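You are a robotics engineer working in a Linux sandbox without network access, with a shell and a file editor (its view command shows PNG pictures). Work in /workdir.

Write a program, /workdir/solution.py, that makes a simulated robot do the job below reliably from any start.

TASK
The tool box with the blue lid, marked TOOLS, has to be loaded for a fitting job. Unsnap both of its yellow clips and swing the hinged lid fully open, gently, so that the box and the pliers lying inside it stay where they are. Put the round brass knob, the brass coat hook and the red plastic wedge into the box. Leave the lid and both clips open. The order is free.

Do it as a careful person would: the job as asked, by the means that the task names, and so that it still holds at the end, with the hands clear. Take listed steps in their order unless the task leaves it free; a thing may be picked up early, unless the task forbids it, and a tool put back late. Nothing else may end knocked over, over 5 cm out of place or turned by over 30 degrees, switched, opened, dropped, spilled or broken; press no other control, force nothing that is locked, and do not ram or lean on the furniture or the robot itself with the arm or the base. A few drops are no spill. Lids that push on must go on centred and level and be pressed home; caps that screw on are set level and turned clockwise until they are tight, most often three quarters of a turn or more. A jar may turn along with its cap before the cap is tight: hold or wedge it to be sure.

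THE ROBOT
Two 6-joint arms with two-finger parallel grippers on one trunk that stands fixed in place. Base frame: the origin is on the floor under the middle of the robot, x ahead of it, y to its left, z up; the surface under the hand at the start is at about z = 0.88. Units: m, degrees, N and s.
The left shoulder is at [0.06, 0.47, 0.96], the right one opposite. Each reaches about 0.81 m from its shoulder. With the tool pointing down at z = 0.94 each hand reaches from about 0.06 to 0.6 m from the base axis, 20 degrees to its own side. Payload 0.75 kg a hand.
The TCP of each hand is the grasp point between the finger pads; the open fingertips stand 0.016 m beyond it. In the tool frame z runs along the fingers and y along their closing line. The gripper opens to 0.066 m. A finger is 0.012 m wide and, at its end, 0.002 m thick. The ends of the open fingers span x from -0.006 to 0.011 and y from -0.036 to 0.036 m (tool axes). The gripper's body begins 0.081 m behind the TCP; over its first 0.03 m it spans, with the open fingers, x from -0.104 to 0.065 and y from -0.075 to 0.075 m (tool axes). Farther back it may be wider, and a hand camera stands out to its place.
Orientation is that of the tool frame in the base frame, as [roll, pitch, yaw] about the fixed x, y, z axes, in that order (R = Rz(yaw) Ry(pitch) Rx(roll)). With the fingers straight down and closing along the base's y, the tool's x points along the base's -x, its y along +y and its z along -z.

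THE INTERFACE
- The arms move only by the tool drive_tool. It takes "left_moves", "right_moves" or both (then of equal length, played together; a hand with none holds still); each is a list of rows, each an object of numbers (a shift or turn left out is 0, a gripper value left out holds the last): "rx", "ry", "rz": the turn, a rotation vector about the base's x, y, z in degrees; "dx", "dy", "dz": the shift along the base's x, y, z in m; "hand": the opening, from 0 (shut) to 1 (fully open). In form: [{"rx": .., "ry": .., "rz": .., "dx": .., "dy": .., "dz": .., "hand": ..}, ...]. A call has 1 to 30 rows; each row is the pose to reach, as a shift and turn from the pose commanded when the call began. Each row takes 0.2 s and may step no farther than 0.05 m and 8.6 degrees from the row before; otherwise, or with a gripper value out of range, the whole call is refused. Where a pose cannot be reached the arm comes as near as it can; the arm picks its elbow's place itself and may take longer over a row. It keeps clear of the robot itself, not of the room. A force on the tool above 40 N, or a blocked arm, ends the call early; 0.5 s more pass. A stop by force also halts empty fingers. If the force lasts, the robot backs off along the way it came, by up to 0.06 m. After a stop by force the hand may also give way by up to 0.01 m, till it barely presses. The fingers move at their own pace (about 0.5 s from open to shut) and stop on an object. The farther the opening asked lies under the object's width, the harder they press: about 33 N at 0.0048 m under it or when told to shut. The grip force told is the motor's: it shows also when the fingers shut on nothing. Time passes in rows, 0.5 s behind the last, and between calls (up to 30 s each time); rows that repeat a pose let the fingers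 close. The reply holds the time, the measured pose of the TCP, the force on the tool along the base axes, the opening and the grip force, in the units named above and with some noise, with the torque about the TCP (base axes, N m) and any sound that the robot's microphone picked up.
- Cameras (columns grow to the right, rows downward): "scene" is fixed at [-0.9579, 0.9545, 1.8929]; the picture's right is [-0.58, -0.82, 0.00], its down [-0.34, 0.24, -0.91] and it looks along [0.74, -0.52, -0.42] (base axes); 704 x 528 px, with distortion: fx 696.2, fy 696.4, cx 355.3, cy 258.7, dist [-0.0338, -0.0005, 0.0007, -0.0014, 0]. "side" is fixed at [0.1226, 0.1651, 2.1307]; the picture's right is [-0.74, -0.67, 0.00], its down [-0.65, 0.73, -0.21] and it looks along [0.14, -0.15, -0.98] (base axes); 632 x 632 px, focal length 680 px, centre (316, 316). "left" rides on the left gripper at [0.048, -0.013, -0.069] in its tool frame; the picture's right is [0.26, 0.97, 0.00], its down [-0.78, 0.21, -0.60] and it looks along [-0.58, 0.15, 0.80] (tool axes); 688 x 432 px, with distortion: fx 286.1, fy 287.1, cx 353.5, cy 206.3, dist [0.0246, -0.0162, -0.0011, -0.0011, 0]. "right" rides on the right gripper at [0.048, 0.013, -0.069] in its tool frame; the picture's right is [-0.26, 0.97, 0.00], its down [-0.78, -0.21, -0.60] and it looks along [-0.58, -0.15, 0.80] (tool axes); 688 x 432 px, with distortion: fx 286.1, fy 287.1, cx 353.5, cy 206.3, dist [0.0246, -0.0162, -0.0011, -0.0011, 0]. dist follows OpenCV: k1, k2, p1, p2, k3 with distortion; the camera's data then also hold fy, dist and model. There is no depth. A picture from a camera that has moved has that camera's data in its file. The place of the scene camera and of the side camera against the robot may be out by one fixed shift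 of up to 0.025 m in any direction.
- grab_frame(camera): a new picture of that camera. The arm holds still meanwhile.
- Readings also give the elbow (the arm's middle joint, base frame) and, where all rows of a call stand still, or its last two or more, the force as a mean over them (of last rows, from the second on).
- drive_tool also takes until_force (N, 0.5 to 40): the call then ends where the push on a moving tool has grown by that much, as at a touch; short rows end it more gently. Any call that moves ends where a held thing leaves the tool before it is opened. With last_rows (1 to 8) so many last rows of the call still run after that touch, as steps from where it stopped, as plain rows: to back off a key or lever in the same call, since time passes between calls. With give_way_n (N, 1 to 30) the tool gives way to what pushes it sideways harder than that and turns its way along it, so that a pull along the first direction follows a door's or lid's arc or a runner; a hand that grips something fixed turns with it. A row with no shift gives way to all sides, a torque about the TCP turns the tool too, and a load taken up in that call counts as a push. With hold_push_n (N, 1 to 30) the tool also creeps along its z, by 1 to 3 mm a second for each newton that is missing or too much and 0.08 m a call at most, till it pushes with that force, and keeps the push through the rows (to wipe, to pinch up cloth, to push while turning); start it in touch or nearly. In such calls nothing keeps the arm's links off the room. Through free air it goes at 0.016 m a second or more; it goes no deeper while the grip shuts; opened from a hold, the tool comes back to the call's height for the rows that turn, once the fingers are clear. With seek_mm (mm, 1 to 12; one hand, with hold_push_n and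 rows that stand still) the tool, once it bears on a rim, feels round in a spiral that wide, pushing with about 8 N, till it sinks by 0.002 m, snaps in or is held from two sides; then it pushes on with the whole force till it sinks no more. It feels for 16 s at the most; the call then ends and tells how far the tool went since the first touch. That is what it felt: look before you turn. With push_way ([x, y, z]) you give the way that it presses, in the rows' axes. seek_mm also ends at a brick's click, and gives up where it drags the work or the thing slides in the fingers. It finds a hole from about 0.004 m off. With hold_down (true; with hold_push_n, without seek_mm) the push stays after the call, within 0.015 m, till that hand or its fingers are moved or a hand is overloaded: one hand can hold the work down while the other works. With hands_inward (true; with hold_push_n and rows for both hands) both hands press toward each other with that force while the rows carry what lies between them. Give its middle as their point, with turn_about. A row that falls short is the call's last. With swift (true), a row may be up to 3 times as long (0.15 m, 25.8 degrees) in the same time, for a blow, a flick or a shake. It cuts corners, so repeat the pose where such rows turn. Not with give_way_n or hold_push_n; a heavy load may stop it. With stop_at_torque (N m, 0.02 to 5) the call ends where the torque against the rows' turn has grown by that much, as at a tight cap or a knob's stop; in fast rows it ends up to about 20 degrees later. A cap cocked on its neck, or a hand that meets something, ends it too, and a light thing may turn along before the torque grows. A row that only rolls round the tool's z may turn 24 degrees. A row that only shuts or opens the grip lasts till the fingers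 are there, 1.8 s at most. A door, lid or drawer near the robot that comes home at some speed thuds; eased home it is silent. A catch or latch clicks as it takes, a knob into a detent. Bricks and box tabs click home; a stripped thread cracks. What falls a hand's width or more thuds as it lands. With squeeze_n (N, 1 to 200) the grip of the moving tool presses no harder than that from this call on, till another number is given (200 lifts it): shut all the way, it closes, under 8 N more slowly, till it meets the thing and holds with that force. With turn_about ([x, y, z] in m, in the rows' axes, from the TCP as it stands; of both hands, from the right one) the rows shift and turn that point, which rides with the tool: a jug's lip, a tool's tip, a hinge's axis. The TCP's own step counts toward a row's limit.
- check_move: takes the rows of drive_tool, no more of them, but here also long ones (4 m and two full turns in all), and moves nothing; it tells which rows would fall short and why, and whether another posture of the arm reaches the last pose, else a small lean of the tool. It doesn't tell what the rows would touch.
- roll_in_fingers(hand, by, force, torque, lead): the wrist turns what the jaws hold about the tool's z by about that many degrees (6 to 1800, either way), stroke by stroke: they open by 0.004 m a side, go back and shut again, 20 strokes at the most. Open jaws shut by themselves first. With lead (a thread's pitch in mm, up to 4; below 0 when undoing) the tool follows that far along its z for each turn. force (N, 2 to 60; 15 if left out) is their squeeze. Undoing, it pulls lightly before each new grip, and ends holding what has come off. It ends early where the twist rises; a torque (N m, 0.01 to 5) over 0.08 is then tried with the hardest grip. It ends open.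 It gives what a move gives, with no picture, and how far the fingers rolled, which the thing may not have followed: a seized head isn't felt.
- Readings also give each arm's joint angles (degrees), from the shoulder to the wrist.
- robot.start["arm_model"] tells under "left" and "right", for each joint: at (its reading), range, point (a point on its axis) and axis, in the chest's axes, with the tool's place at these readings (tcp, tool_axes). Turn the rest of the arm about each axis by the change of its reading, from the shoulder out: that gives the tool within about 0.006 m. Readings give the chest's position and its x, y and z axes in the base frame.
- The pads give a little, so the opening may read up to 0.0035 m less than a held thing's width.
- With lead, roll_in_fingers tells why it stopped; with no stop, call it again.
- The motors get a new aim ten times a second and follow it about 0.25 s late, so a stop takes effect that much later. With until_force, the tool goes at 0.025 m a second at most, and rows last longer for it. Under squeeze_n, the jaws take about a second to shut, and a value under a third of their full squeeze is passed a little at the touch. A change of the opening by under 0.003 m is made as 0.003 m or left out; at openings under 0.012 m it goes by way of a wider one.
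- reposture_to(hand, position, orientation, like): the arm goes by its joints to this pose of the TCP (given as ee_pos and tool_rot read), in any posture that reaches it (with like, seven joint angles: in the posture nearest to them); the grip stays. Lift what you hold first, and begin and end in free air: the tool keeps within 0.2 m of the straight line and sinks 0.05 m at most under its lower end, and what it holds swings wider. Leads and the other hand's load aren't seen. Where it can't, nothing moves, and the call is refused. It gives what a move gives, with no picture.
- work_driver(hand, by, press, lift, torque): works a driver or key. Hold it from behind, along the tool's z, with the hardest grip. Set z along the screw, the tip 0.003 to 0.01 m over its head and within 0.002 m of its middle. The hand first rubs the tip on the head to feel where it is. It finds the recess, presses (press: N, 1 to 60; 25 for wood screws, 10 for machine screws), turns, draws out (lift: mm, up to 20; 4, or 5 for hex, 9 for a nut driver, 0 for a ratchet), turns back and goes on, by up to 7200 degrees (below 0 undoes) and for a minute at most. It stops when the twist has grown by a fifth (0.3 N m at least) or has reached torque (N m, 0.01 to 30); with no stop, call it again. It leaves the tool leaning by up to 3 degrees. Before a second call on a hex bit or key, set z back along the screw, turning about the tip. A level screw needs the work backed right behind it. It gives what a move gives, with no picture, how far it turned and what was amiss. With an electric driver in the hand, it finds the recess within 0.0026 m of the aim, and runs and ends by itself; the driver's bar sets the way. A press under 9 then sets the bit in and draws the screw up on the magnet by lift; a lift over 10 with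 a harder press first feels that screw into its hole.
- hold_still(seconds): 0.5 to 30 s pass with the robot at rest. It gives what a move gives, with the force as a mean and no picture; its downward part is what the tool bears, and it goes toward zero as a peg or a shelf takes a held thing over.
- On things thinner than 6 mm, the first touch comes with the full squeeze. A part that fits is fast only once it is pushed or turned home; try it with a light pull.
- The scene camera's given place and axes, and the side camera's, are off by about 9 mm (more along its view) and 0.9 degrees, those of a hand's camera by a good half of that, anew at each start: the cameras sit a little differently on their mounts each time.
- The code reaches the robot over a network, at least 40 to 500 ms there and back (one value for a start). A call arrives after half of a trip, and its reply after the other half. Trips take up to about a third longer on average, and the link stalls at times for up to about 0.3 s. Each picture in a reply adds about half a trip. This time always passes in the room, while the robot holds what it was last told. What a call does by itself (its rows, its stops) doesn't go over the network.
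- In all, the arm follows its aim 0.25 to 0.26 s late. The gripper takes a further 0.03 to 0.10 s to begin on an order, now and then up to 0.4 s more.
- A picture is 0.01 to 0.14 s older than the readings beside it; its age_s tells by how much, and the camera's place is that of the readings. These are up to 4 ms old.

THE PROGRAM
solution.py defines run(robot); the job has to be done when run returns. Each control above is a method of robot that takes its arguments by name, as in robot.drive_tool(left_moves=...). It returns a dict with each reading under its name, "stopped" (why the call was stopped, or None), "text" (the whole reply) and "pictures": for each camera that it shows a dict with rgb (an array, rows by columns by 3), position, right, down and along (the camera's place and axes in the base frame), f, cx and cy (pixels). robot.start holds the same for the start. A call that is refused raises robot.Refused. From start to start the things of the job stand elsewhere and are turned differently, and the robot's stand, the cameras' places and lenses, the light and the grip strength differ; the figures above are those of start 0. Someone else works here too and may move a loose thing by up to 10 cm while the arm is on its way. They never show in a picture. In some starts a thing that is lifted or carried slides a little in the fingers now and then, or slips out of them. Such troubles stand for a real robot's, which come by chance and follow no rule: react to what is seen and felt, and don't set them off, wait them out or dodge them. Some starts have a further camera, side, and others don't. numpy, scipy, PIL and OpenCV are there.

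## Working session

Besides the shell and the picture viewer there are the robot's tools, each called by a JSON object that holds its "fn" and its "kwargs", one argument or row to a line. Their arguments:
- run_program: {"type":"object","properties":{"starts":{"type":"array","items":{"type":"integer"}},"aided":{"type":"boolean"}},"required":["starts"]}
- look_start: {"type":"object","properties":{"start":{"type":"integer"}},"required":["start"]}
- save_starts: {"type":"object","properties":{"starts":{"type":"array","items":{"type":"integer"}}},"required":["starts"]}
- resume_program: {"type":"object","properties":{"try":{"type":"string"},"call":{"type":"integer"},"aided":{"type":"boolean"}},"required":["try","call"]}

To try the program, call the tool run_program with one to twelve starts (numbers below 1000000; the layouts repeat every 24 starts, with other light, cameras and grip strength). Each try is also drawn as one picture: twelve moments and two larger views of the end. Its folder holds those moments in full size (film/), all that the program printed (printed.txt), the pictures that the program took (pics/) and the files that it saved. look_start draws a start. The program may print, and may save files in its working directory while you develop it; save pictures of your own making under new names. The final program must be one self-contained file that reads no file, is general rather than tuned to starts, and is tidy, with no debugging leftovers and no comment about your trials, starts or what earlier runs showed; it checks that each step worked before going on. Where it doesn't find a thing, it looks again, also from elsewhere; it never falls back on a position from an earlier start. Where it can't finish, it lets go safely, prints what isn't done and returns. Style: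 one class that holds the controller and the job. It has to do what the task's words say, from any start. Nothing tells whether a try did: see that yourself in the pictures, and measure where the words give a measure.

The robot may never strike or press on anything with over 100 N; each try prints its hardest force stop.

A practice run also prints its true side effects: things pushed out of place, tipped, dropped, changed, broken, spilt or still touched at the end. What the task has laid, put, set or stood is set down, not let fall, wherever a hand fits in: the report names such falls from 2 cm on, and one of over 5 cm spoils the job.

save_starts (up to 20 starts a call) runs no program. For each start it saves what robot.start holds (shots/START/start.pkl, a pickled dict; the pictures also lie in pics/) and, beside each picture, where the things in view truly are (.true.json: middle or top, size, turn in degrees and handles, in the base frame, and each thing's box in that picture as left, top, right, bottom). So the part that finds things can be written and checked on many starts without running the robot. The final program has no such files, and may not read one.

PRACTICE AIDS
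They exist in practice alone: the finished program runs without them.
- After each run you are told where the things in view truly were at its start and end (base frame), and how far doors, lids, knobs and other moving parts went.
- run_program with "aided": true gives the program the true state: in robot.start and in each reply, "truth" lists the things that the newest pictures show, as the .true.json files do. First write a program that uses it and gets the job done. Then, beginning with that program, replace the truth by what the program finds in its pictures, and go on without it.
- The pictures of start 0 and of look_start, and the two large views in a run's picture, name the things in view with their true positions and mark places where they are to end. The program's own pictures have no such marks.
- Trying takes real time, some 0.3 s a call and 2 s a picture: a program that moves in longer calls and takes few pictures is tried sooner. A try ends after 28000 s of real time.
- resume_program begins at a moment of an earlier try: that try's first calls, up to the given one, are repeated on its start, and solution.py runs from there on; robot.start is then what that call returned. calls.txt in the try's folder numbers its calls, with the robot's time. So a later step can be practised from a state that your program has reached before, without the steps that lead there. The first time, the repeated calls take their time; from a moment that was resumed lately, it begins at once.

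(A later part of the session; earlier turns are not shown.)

```bash
cd /workdir && cat > dev/summ.py <<'E'
import json,glob,pickle,os,sys
import numpy as np
names=set()
for s in sorted(int(x) for x in os.listdir('shots')):
    th={}
    for f in glob.glob(f'shots/{s}/pics/*.true.json'):
        for t in json.load(open(f))['things']: th[t['name']]=t
    st=pickle.load(open(f'shots/{s}/start.pkl','rb'))
    names|=set(n for n in th if 'drawer' not in n)
    def g(n):
        t=th.get(n)
        return '%6.3f %6.3f %5.0f'%(t['centre'][0],t['centre'][1],t['yaw']) if t else '        none       '
    p=st['pictures']
    print('%2d'%s,len(p),'box',g('tool box'),'|knob',g('cabinet knob'),'|hook',g('coat hook'),'|wedge',g('levelling wedge'),'|',g('parts cup')[:13],g('screw cup')[:13], th['tool box']['foot_top_z'])
print(names)
for s in sorted(int(x) for x in os.listdir('shots')):
    p=pickle.load(open(f'shots/{s}/start.pkl','rb'))['pictures']
    print(s,p['scene']['position'],p['scene']['f'],p['scene']['rgb'].shape[:2],p['side']['position'],p['side']['f'],p['side']['rgb'].shape[:2],p['left']['f'],p['left']['rgb'].shape[:2],p['left']['position'])
E
python3 dev/summ.py
```

```text
 0 4 box  0.410  0.110   -90 |knob  0.388 -0.169   -65 |hook  0.380  0.414   -33 |wedge  0.348 -0.329    41 |  0.370 -0.510  0.370  0.670 [0.88, 1.04]
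 1 4 box  0.410 -0.059   -90 |knob  0.382 -0.343  -174 |hook  0.308  0.238   -34 |wedge  0.373 -0.516   119 |  0.370 -0.660  0.370  0.501 [0.88, 1.04]
 2 4 box  0.410 -0.123   -90 |knob  0.431 -0.408  -166 |hook  0.400  0.314   138 |wedge  0.514 -0.553   -16 |  0.370 -0.610  0.370  0.437 [0.88, 1.04]
 3 4 box  0.371  0.050   -90 |knob  0.278 -0.258    71 |hook  0.444  0.376   -96 |wedge  0.536 -0.366   155 |  0.370 -0.510  0.331  0.610 [0.88, 1.04]
 4 4 box  0.410  0.073   -90 |knob  0.358 -0.260    35 |hook  0.331  0.360  -178 |wedge  0.443 -0.337   179 |  0.370 -0.560  0.370  0.633 [0.88, 1.04]
 5 4 box  0.410 -0.127   -90 |knob  0.287 -0.415    50 |hook  0.275  0.213    83 |wedge  0.547 -0.481   -84 |  0.370 -0.610  0.370  0.433 [0.88, 1.04]
 6 4 box  0.410 -0.057   -90 |knob  0.350 -0.367    28 |hook  0.327  0.283    98 |wedge  0.450 -0.431   102 |  0.370 -0.560  0.370  0.503 [0.88, 1.04]
 7 4 box  0.410  0.094   -90 |knob  0.440 -0.215  -141 |hook  0.303  0.406   174 |wedge  0.371 -0.304    13 |  0.370 -0.510  0.370  0.654 [0.88, 1.04]
 8 4 box  0.351 -0.050   -90 |knob  0.282 -0.353     7 |hook  0.327  0.326    19 |wedge  0.460 -0.400    56 |  0.370 -0.610  0.311  0.510 [0.88, 1.04]
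 9 4 box  0.372  0.050   -90 |knob  0.335 -0.294    89 |hook  0.405  0.409   -62 |wedge  0.451 -0.270   -52 |  0.370 -0.510  0.332  0.610 [0.88, 1.04]
10 4 box  0.505 -0.200   -90 |knob  0.441 -0.534   -91 |hook  0.351  0.111    25 |wedge  0.592 -0.609    78 |  0.420 -0.760  0.465  0.360 [0.88, 1.04]
11 4 box  0.410 -0.099   -90 |knob  0.281 -0.378  -134 |hook  0.323  0.250   140 |wedge  0.338 -0.505     7 |  0.370 -0.610  0.370  0.461 [0.88, 1.04]
12 4 box  0.410 -0.124   -90 |knob  0.310 -0.404    -6 |hook  0.422  0.301    81 |wedge  0.396 -0.486    26 |  0.370 -0.610  0.370  0.436 [0.88, 1.04]
13 4 box  0.410  0.087   -90 |knob  0.397 -0.214   -38 |hook  0.291  0.394   178 |wedge  0.484 -0.212    -2 |  0.370 -0.510  0.370  0.647 [0.88, 1.04]
14 4 box  0.410 -0.061   -90 |knob  0.327 -0.348    36 |hook  0.416  0.363    57 |wedge  0.426 -0.391   136 |  0.370 -0.560  0.370  0.499 [0.88, 1.04]
15 4 box  0.410  0.089   -90 |knob  0.400 -0.189   -77 |hook  0.304  0.416   167 |wedge  0.392 -0.322   162 |  0.370 -0.510  0.370  0.649 [0.88, 1.04]
16 4 box  0.410 -0.138   -90 |knob  0.268 -0.396   -60 |hook  0.452  0.236   -51 |wedge  0.536 -0.571  -173 |  0.370 -0.610  0.370  0.422 [0.88, 1.04]
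17 4 box  0.410 -0.044   -90 |knob  0.266 -0.274    96 |hook  0.301  0.364    77 |wedge  0.515 -0.476   -25 |  0.370 -0.560  0.370  0.516 [0.88, 1.04]
18 4 box  0.410 -0.088   -90 |knob  0.325 -0.373   -68 |hook  0.320  0.307    55 |wedge  0.325 -0.490   114 |  0.370 -0.610  0.370  0.472 [0.88, 1.04]
19 4 box  0.460 -0.123   -90 |knob  0.350 -0.401  -140 |hook  0.451  0.165  -173 |wedge  0.487 -0.467  -132 |  0.420 -0.610  0.420  0.437 [0.88, 1.04]
20 4 box  0.410 -0.082   -90 |knob  0.348 -0.475  -146 |hook  0.396  0.209   168 |wedge  0.447 -0.393   111 |  0.370 -0.710  0.370  0.478 [0.88, 1.04]
21 4 box  0.410  0.097   -90 |knob  0.410 -0.226    78 |hook  0.363  0.393   177 |wedge  0.549 -0.295   -10 |  0.370 -0.510  0.370  0.657 [0.88, 1.04]
22 4 box  0.410  0.072   -90 |knob  0.378 -0.292   148 |hook  0.371  0.404   -90 |wedge  0.530 -0.390   -28 |  0.370 -0.560  0.370  0.632 [0.88, 1.04]
23 4 box  0.410  0.083   -90 |knob  0.326 -0.223    89 |hook  0.313  0.414    87 |wedge  0.455 -0.371    87 |  0.370 -0.510  0.370  0.643 [0.88, 1.04]
24 4 box  0.410  0.110   -90 |knob  0.388 -0.169   -65 |hook  0.380  0.414   -33 |wedge  0.348 -0.329    41 |  0.370 -0.510  0.370  0.670 [0.88, 1.04]
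25 4 box  0.410 -0.059   -90 |knob  0.382 -0.343  -174 |hook  0.308  0.238   -34 |wedge  0.373 -0.516   119 |  0.370 -0.660  0.370  0.501 [0.88, 1.04]
26 4 box  0.410 -0.123   -90 |knob  0.431 -0.408  -166 |hook  0.400  0.314   138 |wedge  0.514 -0.553   -16 |  0.370 -0.610  0.370  0.437 [0.88, 1.04]
27 4 box  0.371  0.050   -90 |knob  0.278 -0.258    71 |hook  0.444  0.376   -96 |wedge  0.536 -0.366   155 |  0.370 -0.510  0.331  0.610 [0.88, 1.04]
28 4 box  0.410  0.073   -90 |knob  0.358 -0.260    35 |hook  0.331  0.360  -178 |wedge  0.443 -0.337   179 |  0.370 -0.560  0.370  0.633 [0.88, 1.04]
29 4 box  0.410 -0.127   -90 |knob  0.287 -0.415    50 |hook  0.275  0.213    83 |wedge  0.547 -0.481   -84 |  0.370 -0.610  0.370  0.433 [0.88, 1.04]
30 4 box  0.410 -0.057   -90 |knob  0.350 -0.367    28 |hook  0.327  0.283    98 |wedge  0.450 -0.431   102 |  0.370 -0.560  0.370  0.503 [0.88, 1.04]
31 4 box  0.410  0.094   -90 |knob  0.440 -0.215  -141 |hook  0.303  0.406   174 |wedge  0.371 -0.304    13 |  0.370 -0.510  0.370  0.654 [0.88, 1.04]
32 4 box  0.351 -0.050   -90 |knob  0.282 -0.353     7 |hook  0.327  0.326    19 |wedge  0.460 -0.400    56 |  0.370 -0.610  0.311  0.510 [0.88, 1.04]
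33 4 box  0.372  0.050   -90 |knob  0.335 -0.294    89 |hook  0.405  0.409   -62 |wedge  0.451 -0.270   -52 |  0.370 -0.510  0.332  0.610 [0.88, 1.04]
34 4 box  0.505 -0.200   -90 |knob  0.441 -0.534   -91 |hook  0.351  0.111    25 |wedge  0.592 -0.609    78 |  0.420 -0.760  0.465  0.360 [0.88, 1.04]
35 4 box  0.410 -0.099   -90 |knob  0.281 -0.378  -134 |hook  0.323  0.250   140 |wedge  0.338 -0.505     7 |  0.370 -0.610  0.370  0.461 [0.88, 1.04]
36 4 box  0.410 -0.124   -90 |knob  0.310 -0.404    -6 |hook  0.422  0.301    81 |wedge  0.396 -0.486    26 |  0.370 -0.610  0.370  0.436 [0.88, 1.04]
37 4 box  0.410  0.087   -90 |knob  0.397 -0.214   -38 |hook  0.291  0.394   178 |wedge  0.484 -0.212    -2 |  0.370 -0.510  0.370  0.647 [0.88, 1.04]
38 4 box  0.410 -0.061   -90 |knob  0.327 -0.348    36 |hook  0.416  0.363    57 |wedge  0.426 -0.391   136 |  0.370 -0.560  0.370  0.499 [0.88, 1.04]
39 4 box  0.410  0.089   -90 |knob  0.400 -0.189   -77 |hook  0.304  0.416   167 |wedge  0.392 -0.322   162 |  0.370 -0.510  0.370  0.649 [0.88, 1.04]
{'small metric wire connector', 'tool box left latch', 'cabinet knob', 'large angle bracket', 'large shelf pin', 'tool box', 'small inch hex nut', 'tool box right latch', 'parts cup', 'levelling wedge', 'medium door bumper', 'screw cup', 'small loose tenon', 'small door bumper', 'small angle bracket', 'tiny bed bolt', 'large metric shelf pin', 'coat hook', 'tool box lid', 'large metric door bumper', 'medium inch hex nut'}
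0 [-0.9579  0.9545  1.8929] 696.2 (528, 704) [0.1226 0.1651 2.1307] 680.1 (632, 632) 286.1 (432, 688) [0.2528 0.4577 1.2284]
1 [-0.5866 -0.542   1.4237] 641.8 (528, 704) [0.1707 0.1417 2.1993] 868.2 (632, 632) 286.1 (432, 688) [0.2524 0.4576 1.2284]
2 [-1.1081 -0.9593  1.9167] 696.2 (528, 704) [0.0101 0.1911 2.2022] 821.7 (632, 632) 286.1 (432, 688) [0.2527 0.4579 1.2278]
3 [ 0.2926 -0.1728  2.1823] 579.7 (528, 704) [0.1751 0.8864 2.2099] 868.2 (632, 632) 286.1 (432, 688) [0.2522 0.4571 1.2283]
4 [-0.1273 -0.7758  1.5028] 523.8 (528, 704) [ 0.0162 -0.2187  2.0614] 629.9 (632, 632) 286.1 (432, 688) [0.2526 0.4577 1.2283]
5 [-1.1626 -0.821   1.8645] 696.2 (528, 704) [ 0.0716 -0.2683  2.194 ] 749.9 (632, 632) 286.1 (432, 688) [0.2543 0.4573 1.2285]
6 [-0.6519 -0.9153  1.5811] 696.2 (528, 704) [-0.0569  0.1177  2.1434] 601.3 (632, 632) 286.1 (432, 688) [0.2532 0.4563 1.2289]
7 [-0.0563 -0.8632  1.3642] 532.7 (528, 704) [-0.0033 -0.0234  2.0966] 552.8 (632, 632) 286.1 (432, 688) [0.2532 0.4573 1.228 ]
8 [-0.8896 -0.6467  1.6054] 696.2 (528, 704) [0.0086 0.2424 2.156 ] 813.2 (632, 632) 286.1 (432, 688) [0.2534 0.4583 1.2283]
9 [0.0134 0.0228 2.1374] 603.2 (528, 704) [-0.0063 -0.5798  1.9297] 635.7 (632, 632) 286.1 (432, 688) [0.2531 0.4562 1.2283]
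10 [-0.4776 -0.6418  1.5774] 591.2 (528, 704) [0.3339 0.0348 2.2821] 766.1 (632, 632) 286.1 (432, 688) [0.2528 0.4568 1.2283]
11 [-0.5272 -0.544   1.4897] 580.1 (528, 704) [0.1561 0.024  2.1933] 779.4 (632, 632) 286.1 (432, 688) [0.2524 0.4584 1.2282]
12 [-0.7156 -0.7823  1.7369] 696.2 (528, 704) [0.3091 0.2494 2.1756] 700.1 (632, 632) 286.1 (432, 688) [0.2535 0.4571 1.2279]
13 [-0.0442 -0.8663  1.3279] 591.2 (528, 704) [0.1907 0.0959 2.1218] 781.9 (632, 632) 286.1 (432, 688) [0.2526 0.4574 1.228 ]
14 [-0.2996 -0.7199  1.5169] 551.3 (528, 704) [-0.0034 -0.0964  2.1301] 587.4 (632, 632) 286.1 (432, 688) [0.2535 0.4578 1.2283]
15 [-0.0298 -0.8276  1.561 ] 506.4 (528, 704) [2.2700e-02 1.1000e-03 2.1177e+00] 557.8 (632, 632) 286.1 (432, 688) [0.2529 0.4566 1.2284]
16 [-0.5156 -0.6973  1.4675] 643.5 (528, 704) [0.0912 0.1598 2.2322] 776.2 (632, 632) 286.1 (432, 688) [0.2528 0.4568 1.228 ]
17 [-0.7878 -0.7144  1.7385] 696.2 (528, 704) [ 0.2132 -0.1294  2.2371] 696.3 (632, 632) 286.1 (432, 688) [0.2537 0.457  1.2284]
18 [-1.025  -0.9628  1.9118] 696.2 (528, 704) [0.2211 0.0583 2.2003] 663.1 (632, 632) 286.1 (432, 688) [0.2532 0.4576 1.2282]
19 [-0.6206 -0.8877  1.667 ] 696.2 (528, 704) [ 0.2623 -0.3059  2.1779] 841.7 (632, 632) 286.1 (432, 688) [0.2534 0.4573 1.2287]
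20 [-0.8201 -0.7279  1.4131] 696.2 (528, 704) [ 0.2467 -0.1687  2.1688] 744.9 (632, 632) 286.1 (432, 688) [0.2528 0.458  1.2281]
21 [-0.9312  0.9563  1.8078] 696.2 (528, 704) [0.2389 0.1319 2.1218] 669.1 (632, 632) 286.1 (432, 688) [0.2521 0.4567 1.2283]
22 [0.0094 0.1103 2.1538] 611.8 (528, 704) [ 0.4408 -0.2888  2.1526] 717.3 (632, 632) 286.1 (432, 688) [0.2531 0.4561 1.2282]
23 [-0.1026 -0.8038  1.574 ] 524.7 (528, 704) [0.2345 0.0506 2.1631] 672.2 (632, 632) 286.1 (432, 688) [0.253  0.4564 1.2291]
24 [-1.0962  0.9143  1.6407] 696.2 (528, 704) [ 0.1969 -0.078   2.1511] 629.3 (632, 632) 286.1 (432, 688) [0.2541 0.4564 1.2286]
25 [-0.6862 -0.8987  1.6766] 696.2 (528, 704) [0.17   0.1252 2.2023] 854.2 (632, 632) 286.1 (432, 688) [0.2518 0.4577 1.2281]
26 [-0.5064 -0.692   1.5017] 657.5 (528, 704) [0.1176 0.0637 2.2502] 803.2 (632, 632) 286.1 (432, 688) [0.2542 0.4571 1.2281]
27 [ 0.1343 -0.2399  2.1557] 687.3 (528, 704) [-0.1702  0.4721  1.9507] 792.0 (632, 632) 286.1 (432, 688) [0.2523 0.457  1.2272]
28 [-0.3451 -1.0425  1.5918] 696.2 (528, 704) [-0.0683  0.0176  2.0595] 542.3 (632, 632) 286.1 (432, 688) [0.2541 0.4568 1.2282]
29 [-1.1609 -0.8251  1.8636] 696.2 (528, 704) [-0.0146  0.1087  2.1883] 624.7 (632, 632) 286.1 (432, 688) [0.2539 0.4583 1.2282]
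30 [-0.5562 -0.5415  1.3679] 651.9 (528, 704) [ 0.1512 -0.0139  2.201 ] 792.5 (632, 632) 286.1 (432, 688) [0.2533 0.4566 1.2289]
31 [-1.0024  0.9909  1.6886] 696.2 (528, 704) [-0.0717 -0.1073  2.0659] 565.8 (632, 632) 286.1 (432, 688) [0.2533 0.4588 1.2284]
32 [-0.2751 -0.7764  1.5983] 554.4 (528, 704) [0.0743 0.1327 2.1906] 783.1 (632, 632) 286.1 (432, 688) [0.2537 0.4572 1.2281]
33 [0.164  0.072  2.1596] 628.7 (528, 704) [-0.2609 -0.9585  1.9456] 868.2 (632, 632) 286.1 (432, 688) [0.2524 0.4579 1.2286]
34 [-0.3584 -1.2863  1.5199] 696.2 (528, 704) [0.2678 0.3204 2.2017] 782.2 (632, 632) 286.1 (432, 688) [0.2522 0.4581 1.2284]
35 [-0.5775 -0.4644  1.4729] 614.9 (528, 704) [-0.0642  0.0956  2.1314] 581.1 (632, 632) 286.1 (432, 688) [0.2528 0.4583 1.2279]
36 [0.1948 0.0119 2.2094] 679.1 (528, 704) [ 0.1042 -0.7143  1.9244] 656.0 (632, 632) 286.1 (432, 688) [0.252  0.4583 1.2283]
37 [-0.4309 -0.9542  1.6792] 696.2 (528, 704) [ 0.1148 -0.2346  2.0864] 777.4 (632, 632) 286.1 (432, 688) [0.2538 0.4586 1.2281]
38 [-0.5423 -0.4853  1.4076] 618.8 (528, 704) [ 0.0481 -0.0729  2.1465] 584.5 (632, 632) 286.1 (432, 688) [0.2527 0.4575 1.2282]
39 [-0.0327 -0.8317  1.5493] 507.7 (528, 704) [-0.0228 -0.111   2.0972] 575.9 (632, 632) 286.1 (432, 688) [0.2537 0.4575 1.2281]
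```

```bash
cd /workdir && cat > dev/mont.py <<'E'
import sys,cv2,numpy as np
def mont(files,cols,w,out,labels=None):
    ims=[]
    for i,f in enumerate(files):
        im=cv2.imread(f) if isinstance(f,str) else f
        h=int(round(im.shape[0]*w/im.shape[1]))
        im=cv2.resize(im,(w,h),interpolation=cv2.INTER_AREA if w<im.shape[1] else cv2.INTER_CUBIC)
        lab=labels[i] if labels else (f[-28:] if isinstance(f,str) else str(i))
        cv2.putText(im,str(lab),(3,14),0,0.45,(0,255,0),1)
        ims.append(im)
    H=max(i.shape[0] for i in ims)
    ims=[np.pad(i,((0,H-i.shape[0]),(0,0),(0,0))) for i in ims]
    while len(ims)%cols: ims.append(np.zeros_like(ims[0]))
    cv2.imwrite(out,np.vstack([np.hstack(ims[i:i+cols]) for i in range(0,len(ims),cols)]))
if __name__=='__main__':
    mont(sys.argv[4:],int(sys.argv[2]),int(sys.argv[3]),sys.argv[1])
E
python3 dev/mont.py dev/m1.png 3 600 shots/{1,2,3,4,5,7,8,10,13}/pics/000_scene.png; python3 dev/mont.py dev/m2.png 3 560 shots/{1,2,3,5,8,10,16,17,20}/pics/000_side.png
```

```text
(no output)
```

View /workdir/dev/m1.png

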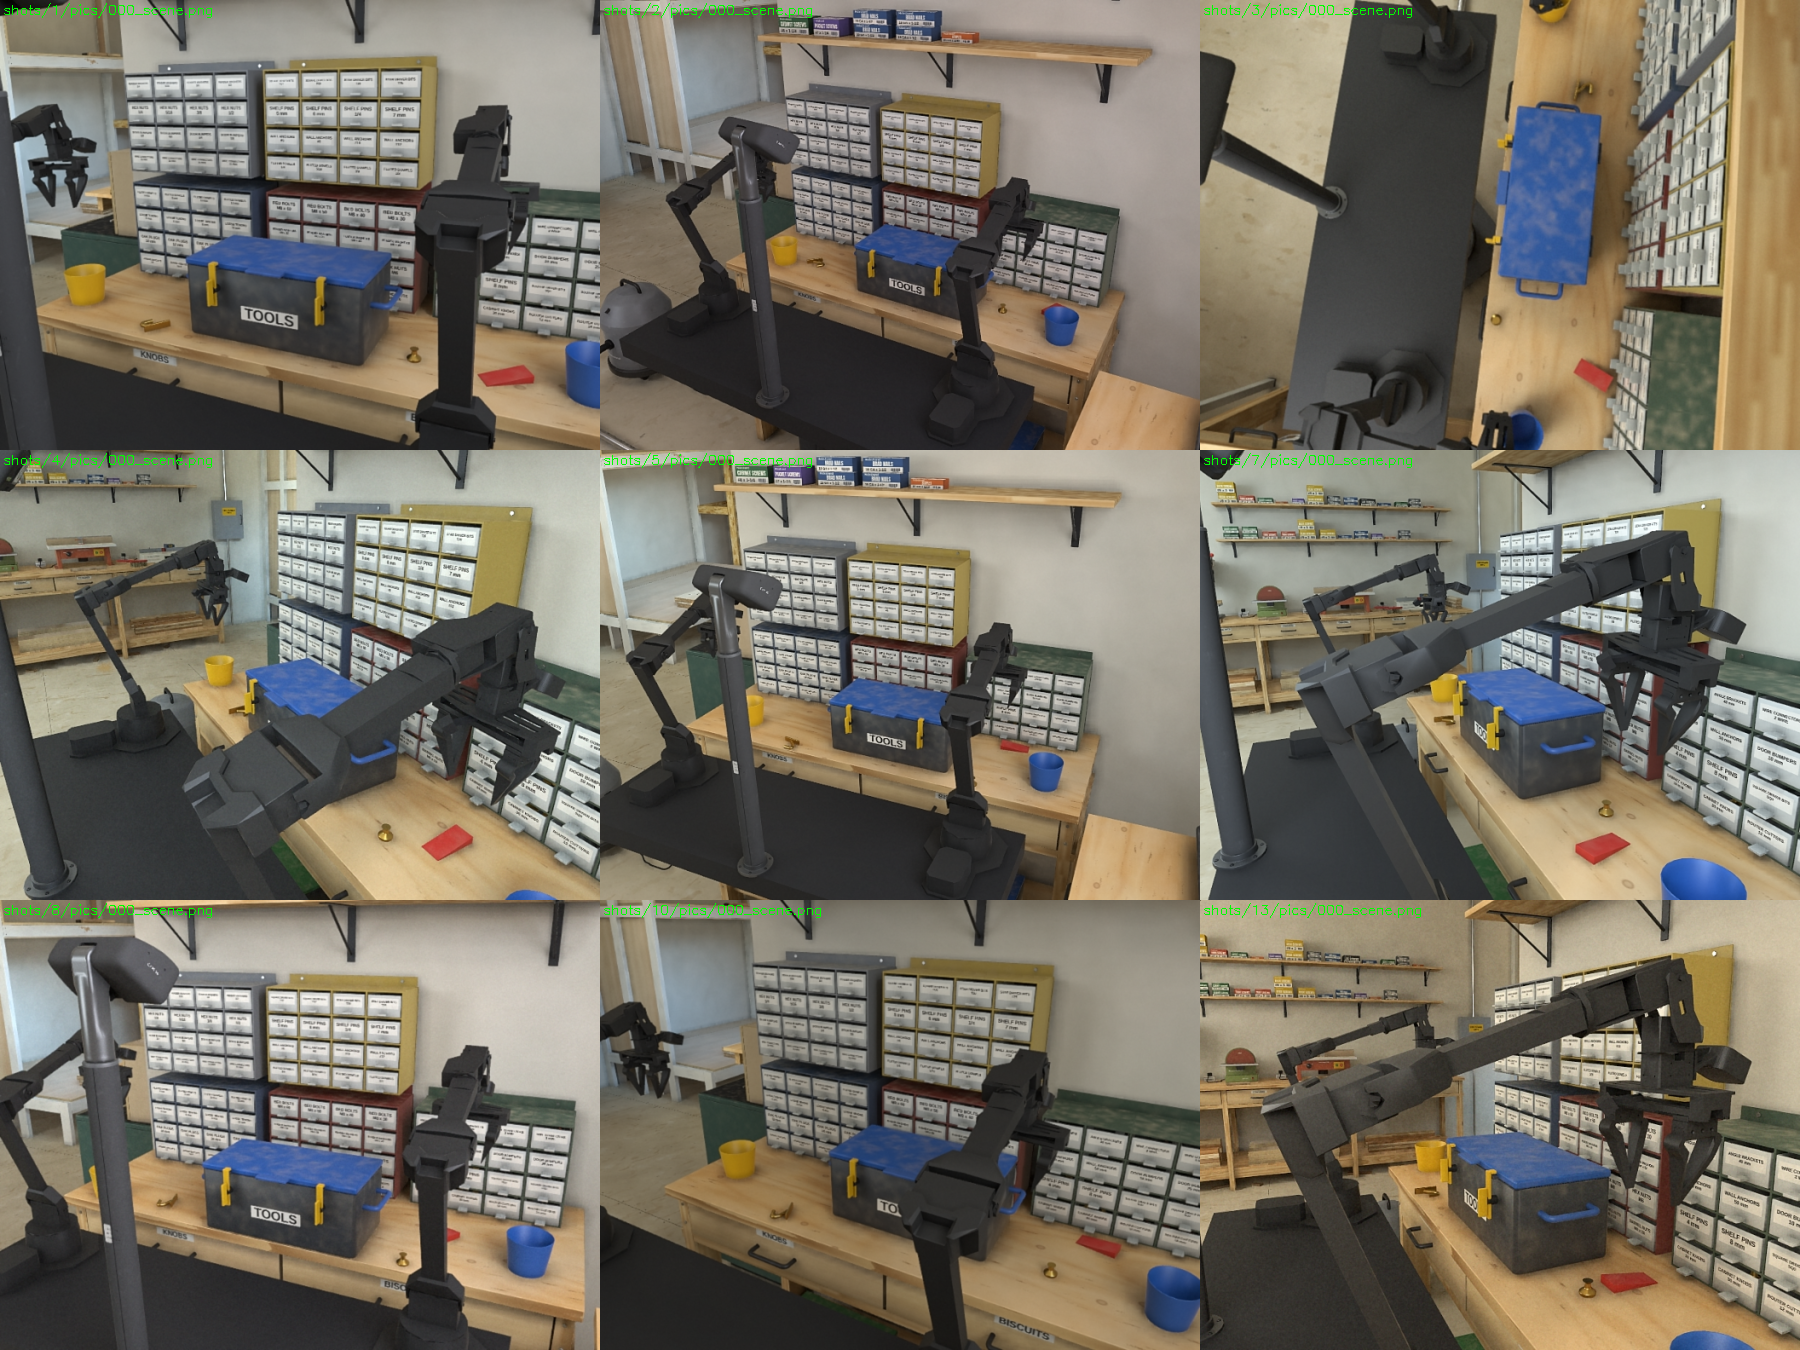

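View /workdir/dev/m2.png

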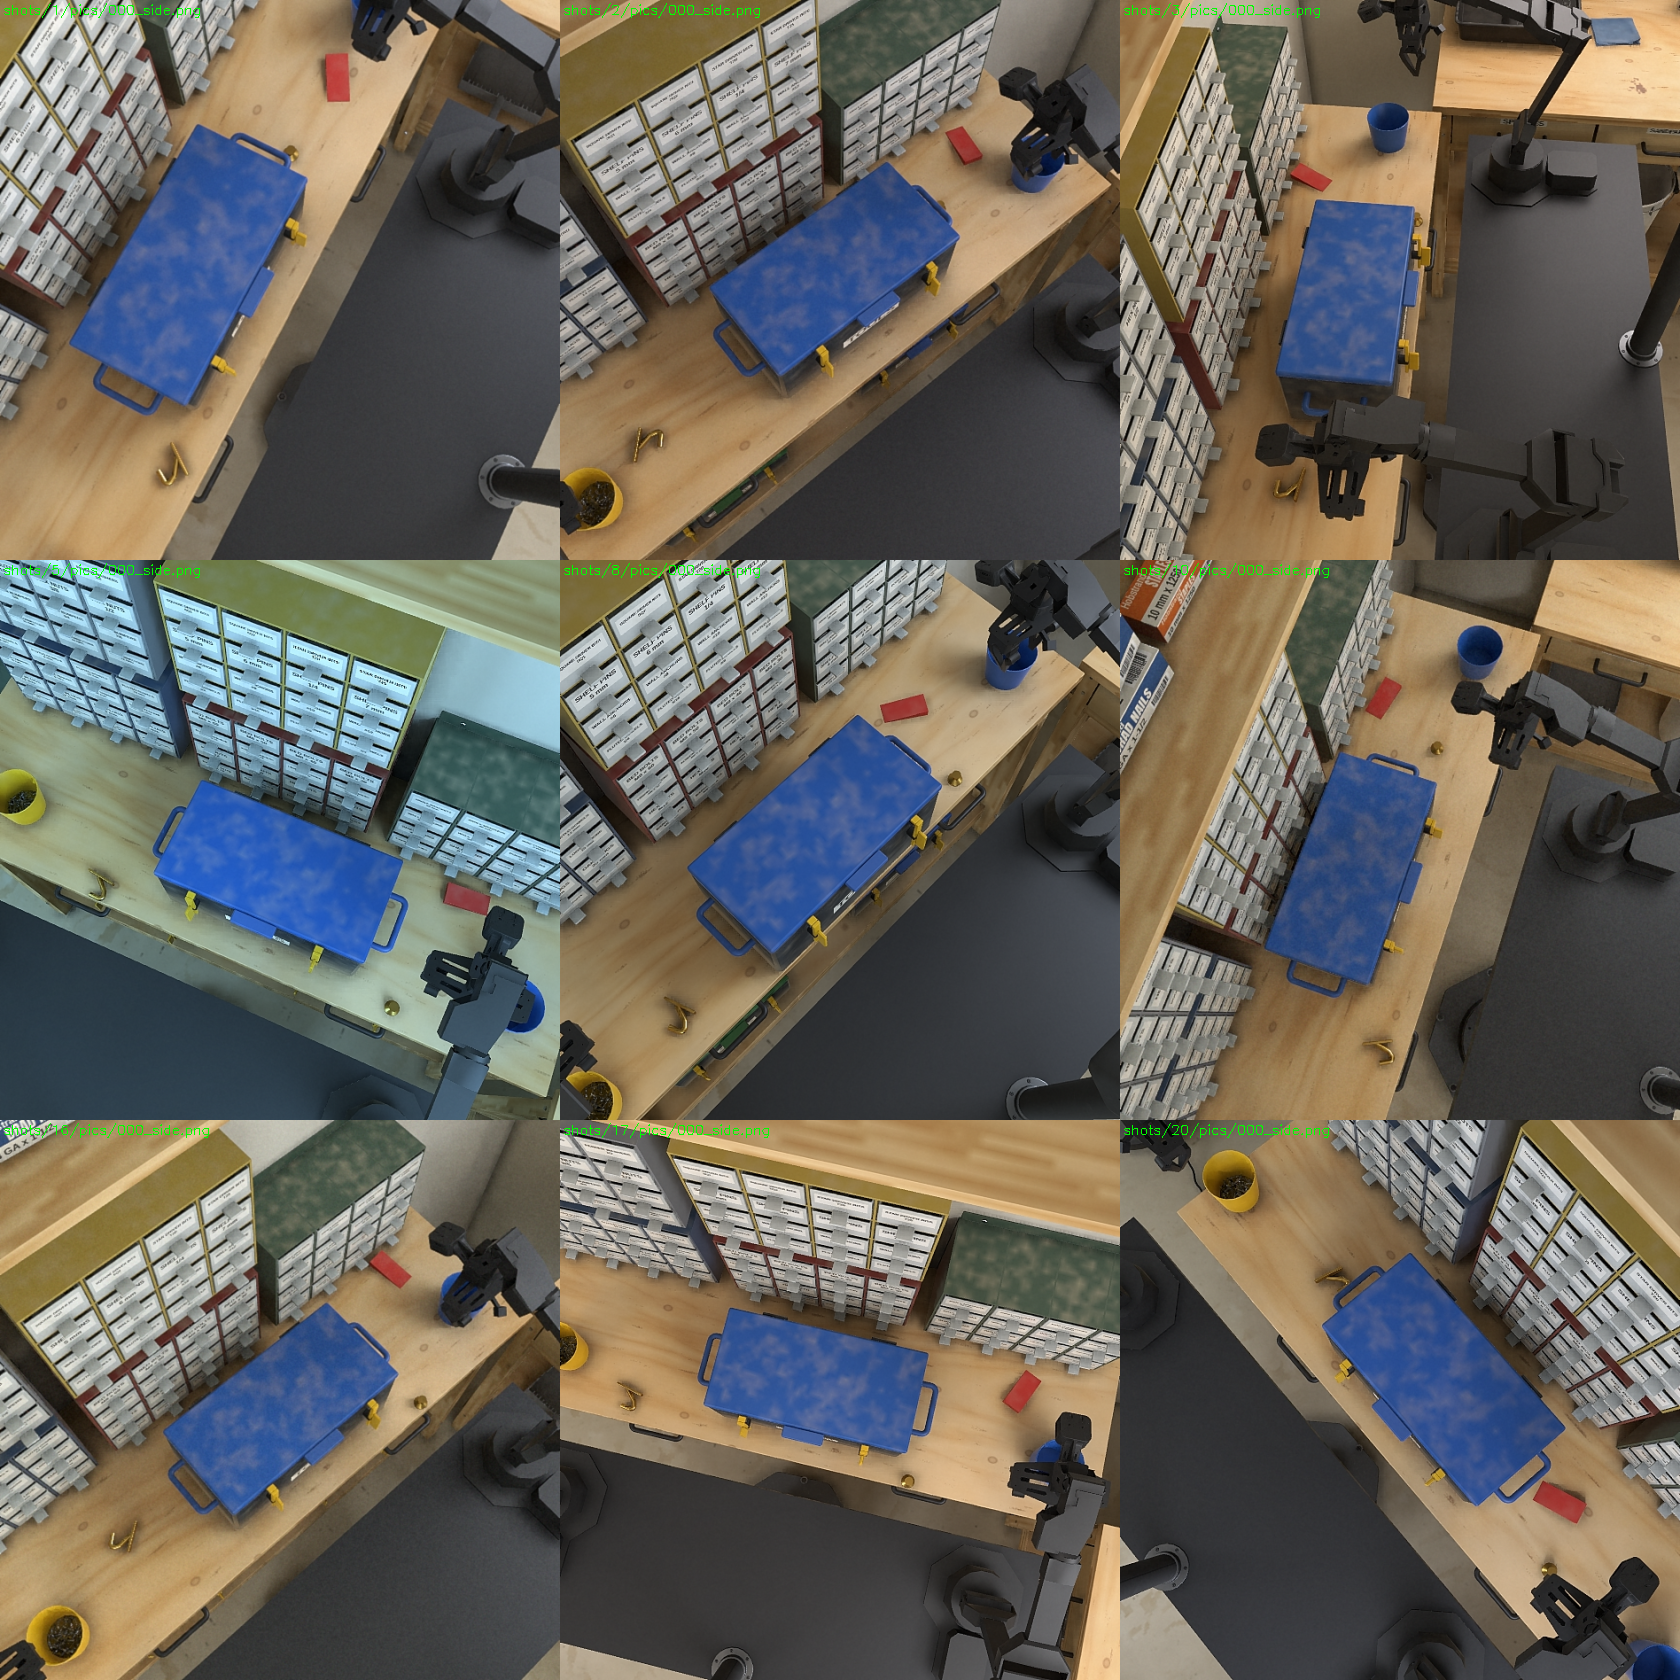

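```bash
cd /workdir && cat > dev/crop.py <<'E'
import json,glob,cv2,sys,numpy as np
sys.path.insert(0,'dev')
from mont import mont
name=sys.argv[1]; out=sys.argv[2]; n=int(sys.argv[3])
c=[]
for f in glob.glob('shots/*/pics/*.true.json'):
    for t in json.load(open(f))['things']:
        if name in t['name']:
            b=t['box']; c.append((max(b[2]-b[0],b[3]-b[1]),f,b))
c.sort(reverse=True)
if len(sys.argv)>4: c=[x for x in c if sys.argv[4] in x[1]]
ims=[];labs=[]
for s,f,b in c[:n]:
    im=cv2.imread(f.replace('.true.json','.png'))
    cx,cy=(b[0]+b[2])//2,(b[1]+b[3])//2; r=int(s*0.75)
    im=cv2.copyMakeBorder(im,r,r,r,r,0)
    ims.append(im[cy:cy+2*r,cx:cx+2*r]); labs.append(f[6:9]+f[-16:-10])
mont(ims,4,400,out,labs)
E
python3 dev/crop.py latch dev/m1.png 12 scene; python3 dev/crop.py "coat hook" dev/m2.png 12
```

```text
Traceback (most recent call last):
  File "/workdir/dev/crop.py", line 9, in <module>
    b=t['box']; c.append((max(b[2]-b[0],b[3]-b[1]),f,b))
      ~^^^^^^^
KeyError: 'box'
Traceback (most recent call last):
  File "/workdir/dev/crop.py", line 9, in <module>
    b=t['box']; c.append((max(b[2]-b[0],b[3]-b[1]),f,b))
      ~^^^^^^^
KeyError: 'box'
```

View /workdir/dev/m1.png

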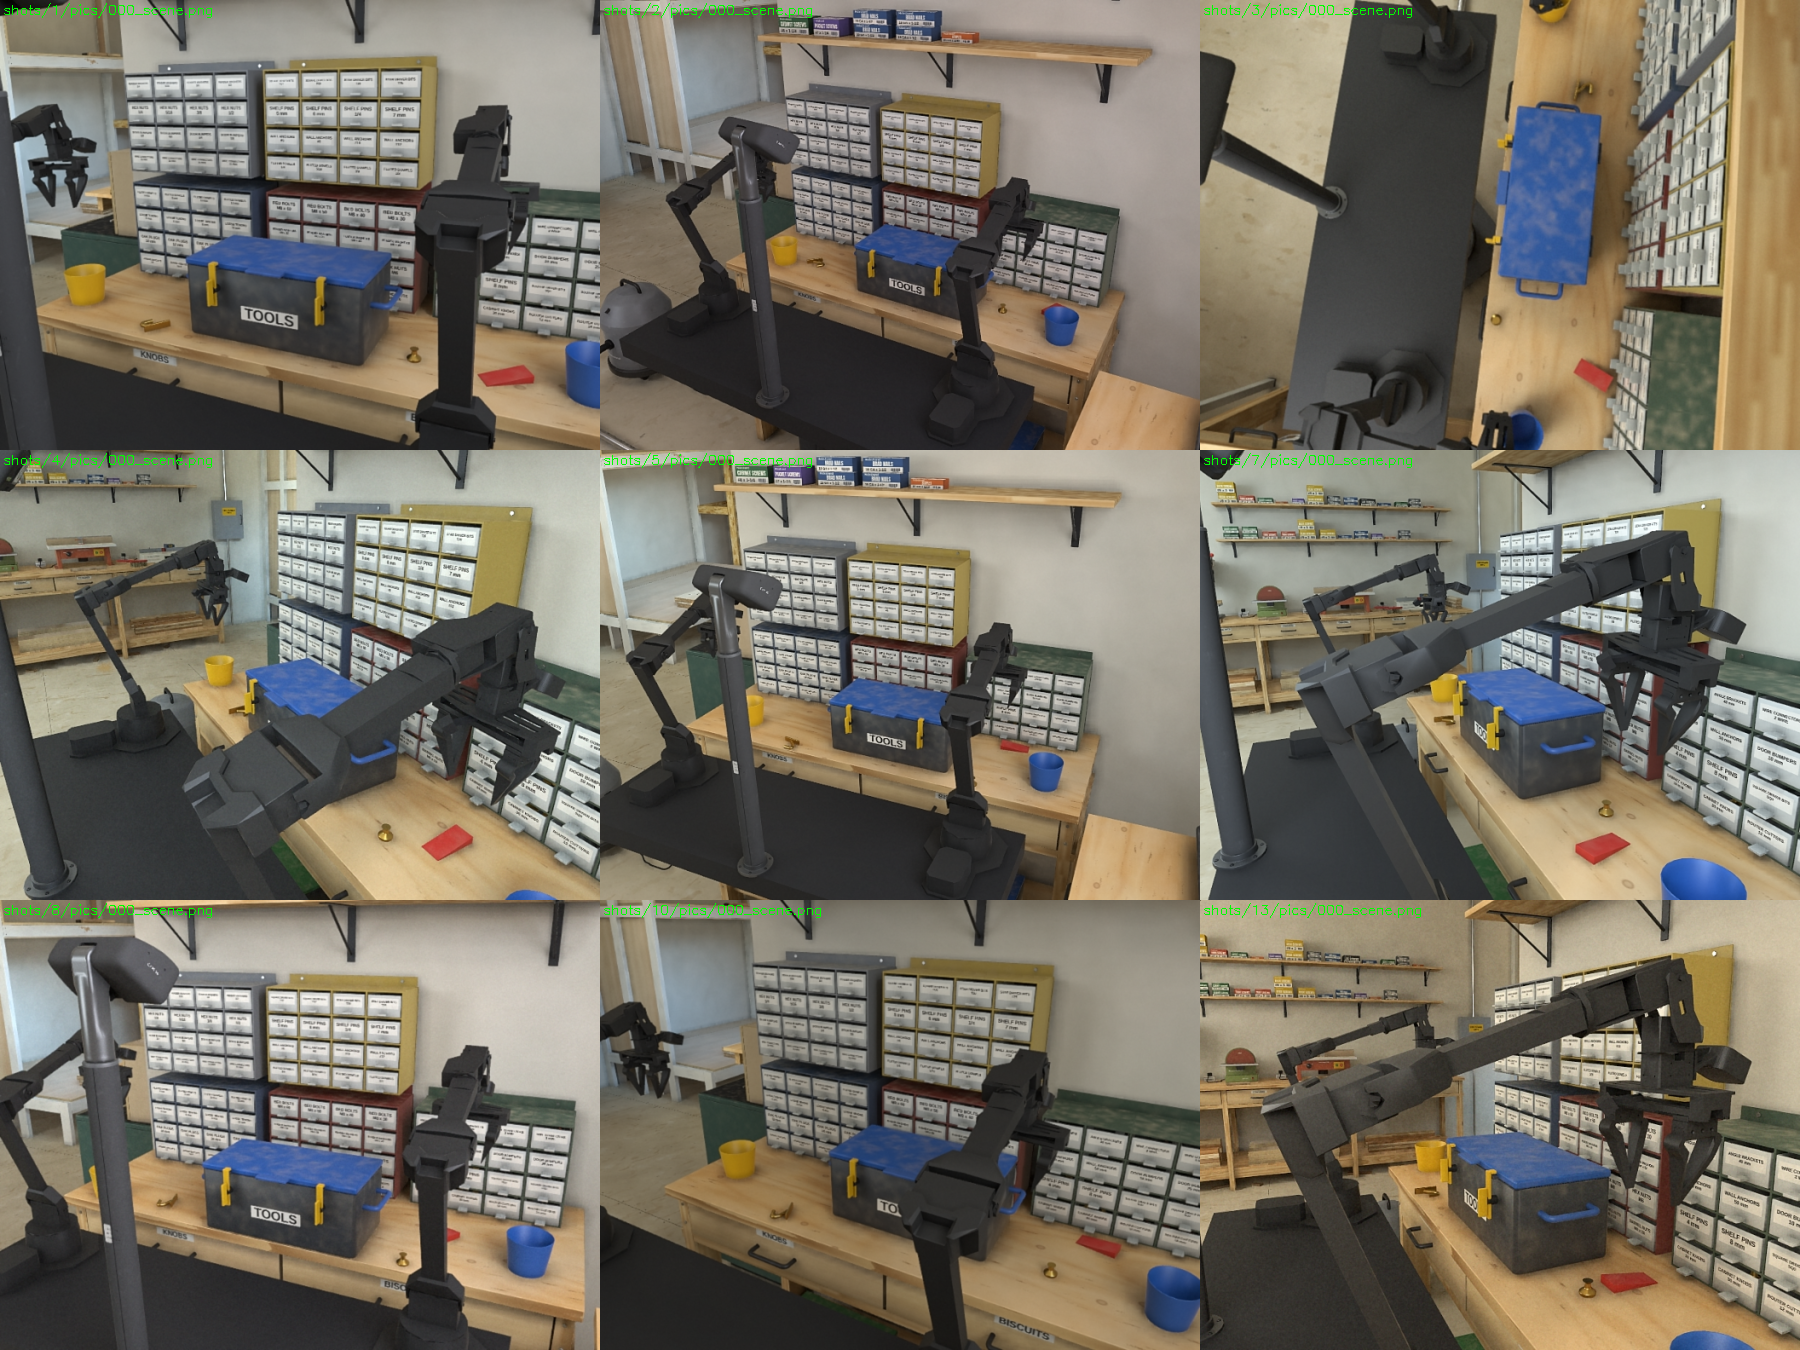

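View /workdir/dev/m2.png

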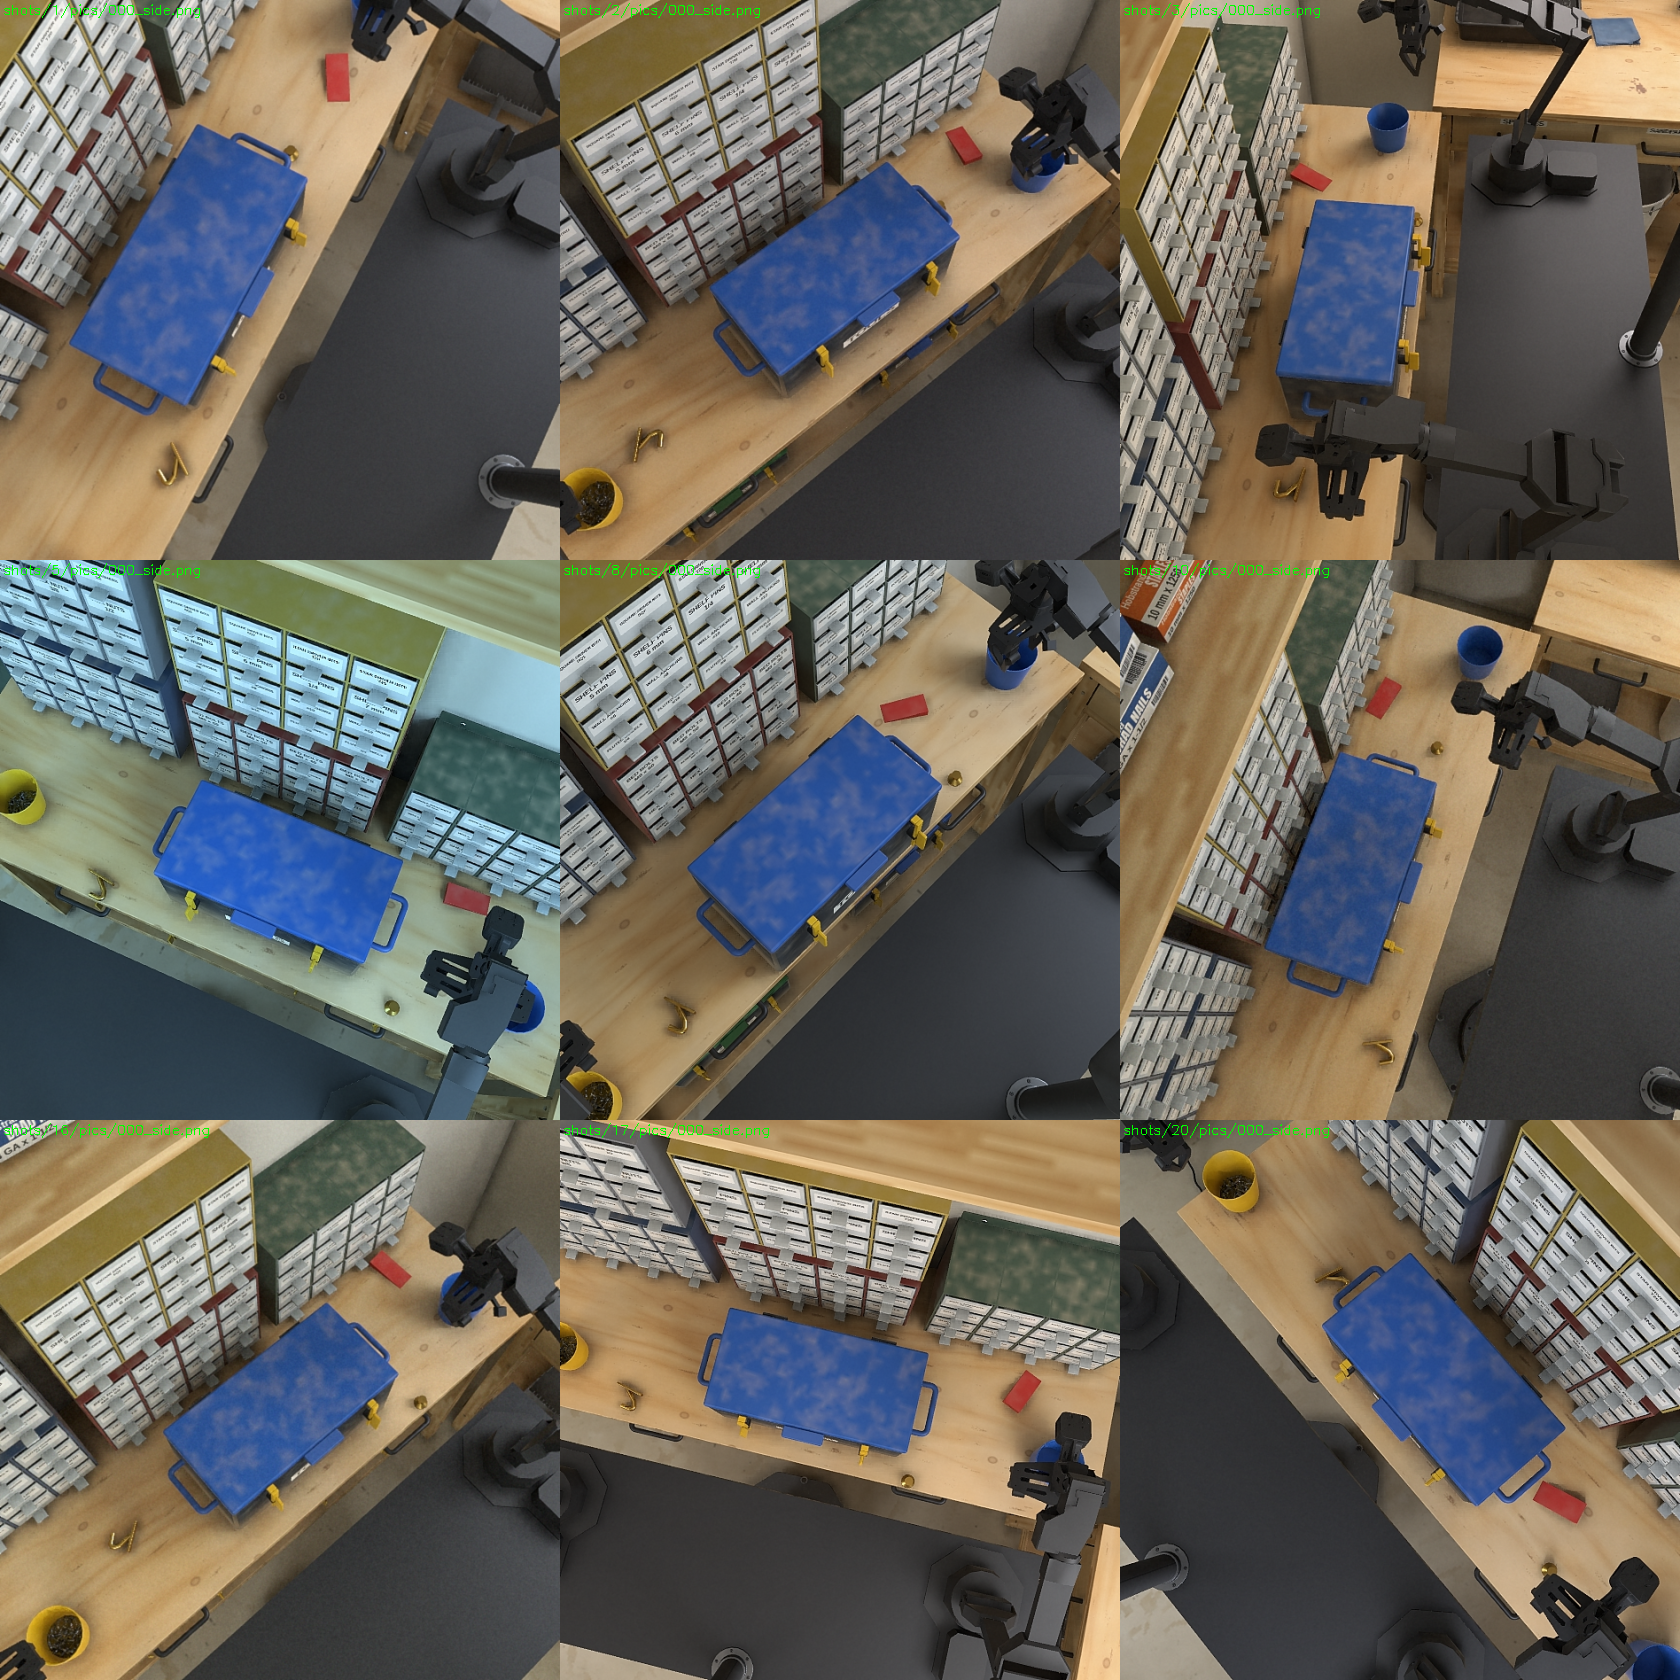

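```bash
cd /workdir && sed -i "s/if name in t\['name'\]:/if name in t['name'] and 'box' in t:/; s/mont(ims,4,400/mont(ims,4,300/" dev/crop.py && python3 dev/crop.py latch dev/c1.png 8 scene && python3 dev/crop.py "coat hook" dev/c2.png 8 && python3 dev/mont.py dev/c3.png 1 1200 dev/c1.png dev/c2.png
```

```text
Traceback (most recent call last):
  File "/workdir/dev/crop.py", line 18, in <module>
    mont(ims,4,300,out,labs)
    ~~~~^^^^^^^^^^^^^^^^^^^^
  File "/workdir/dev/mont.py", line 7, in mont
    im=cv2.resize(im,(w,h),interpolation=cv2.INTER_AREA if w<im.shape[1] else cv2.INTER_CUBIC)
cv2.error: OpenCV(4.12.0) /io/opencv/modules/imgproc/src/resize.cpp:4208: error: (-215:Assertion failed) !ssize.empty() in function 'resize'
```

```bash
cd /workdir && python3 - <<'E'
s=open('dev/crop.py').read()
s=s.replace("b=t['box']; c.append","b=t['box']\n            if min(b)>2 and b[2]<680 and b[3]<(430 if 'left' in f or 'right' in f else 520): c.append")
open('dev/crop.py','w').write(s)
E
python3 dev/crop.py latch dev/c1.png 8 scene && python3 dev/crop.py "coat hook" dev/c2.png 8 && python3 dev/mont.py dev/c3.png 1 1200 dev/c1.png dev/c2.png
```

```text
(no output)
```

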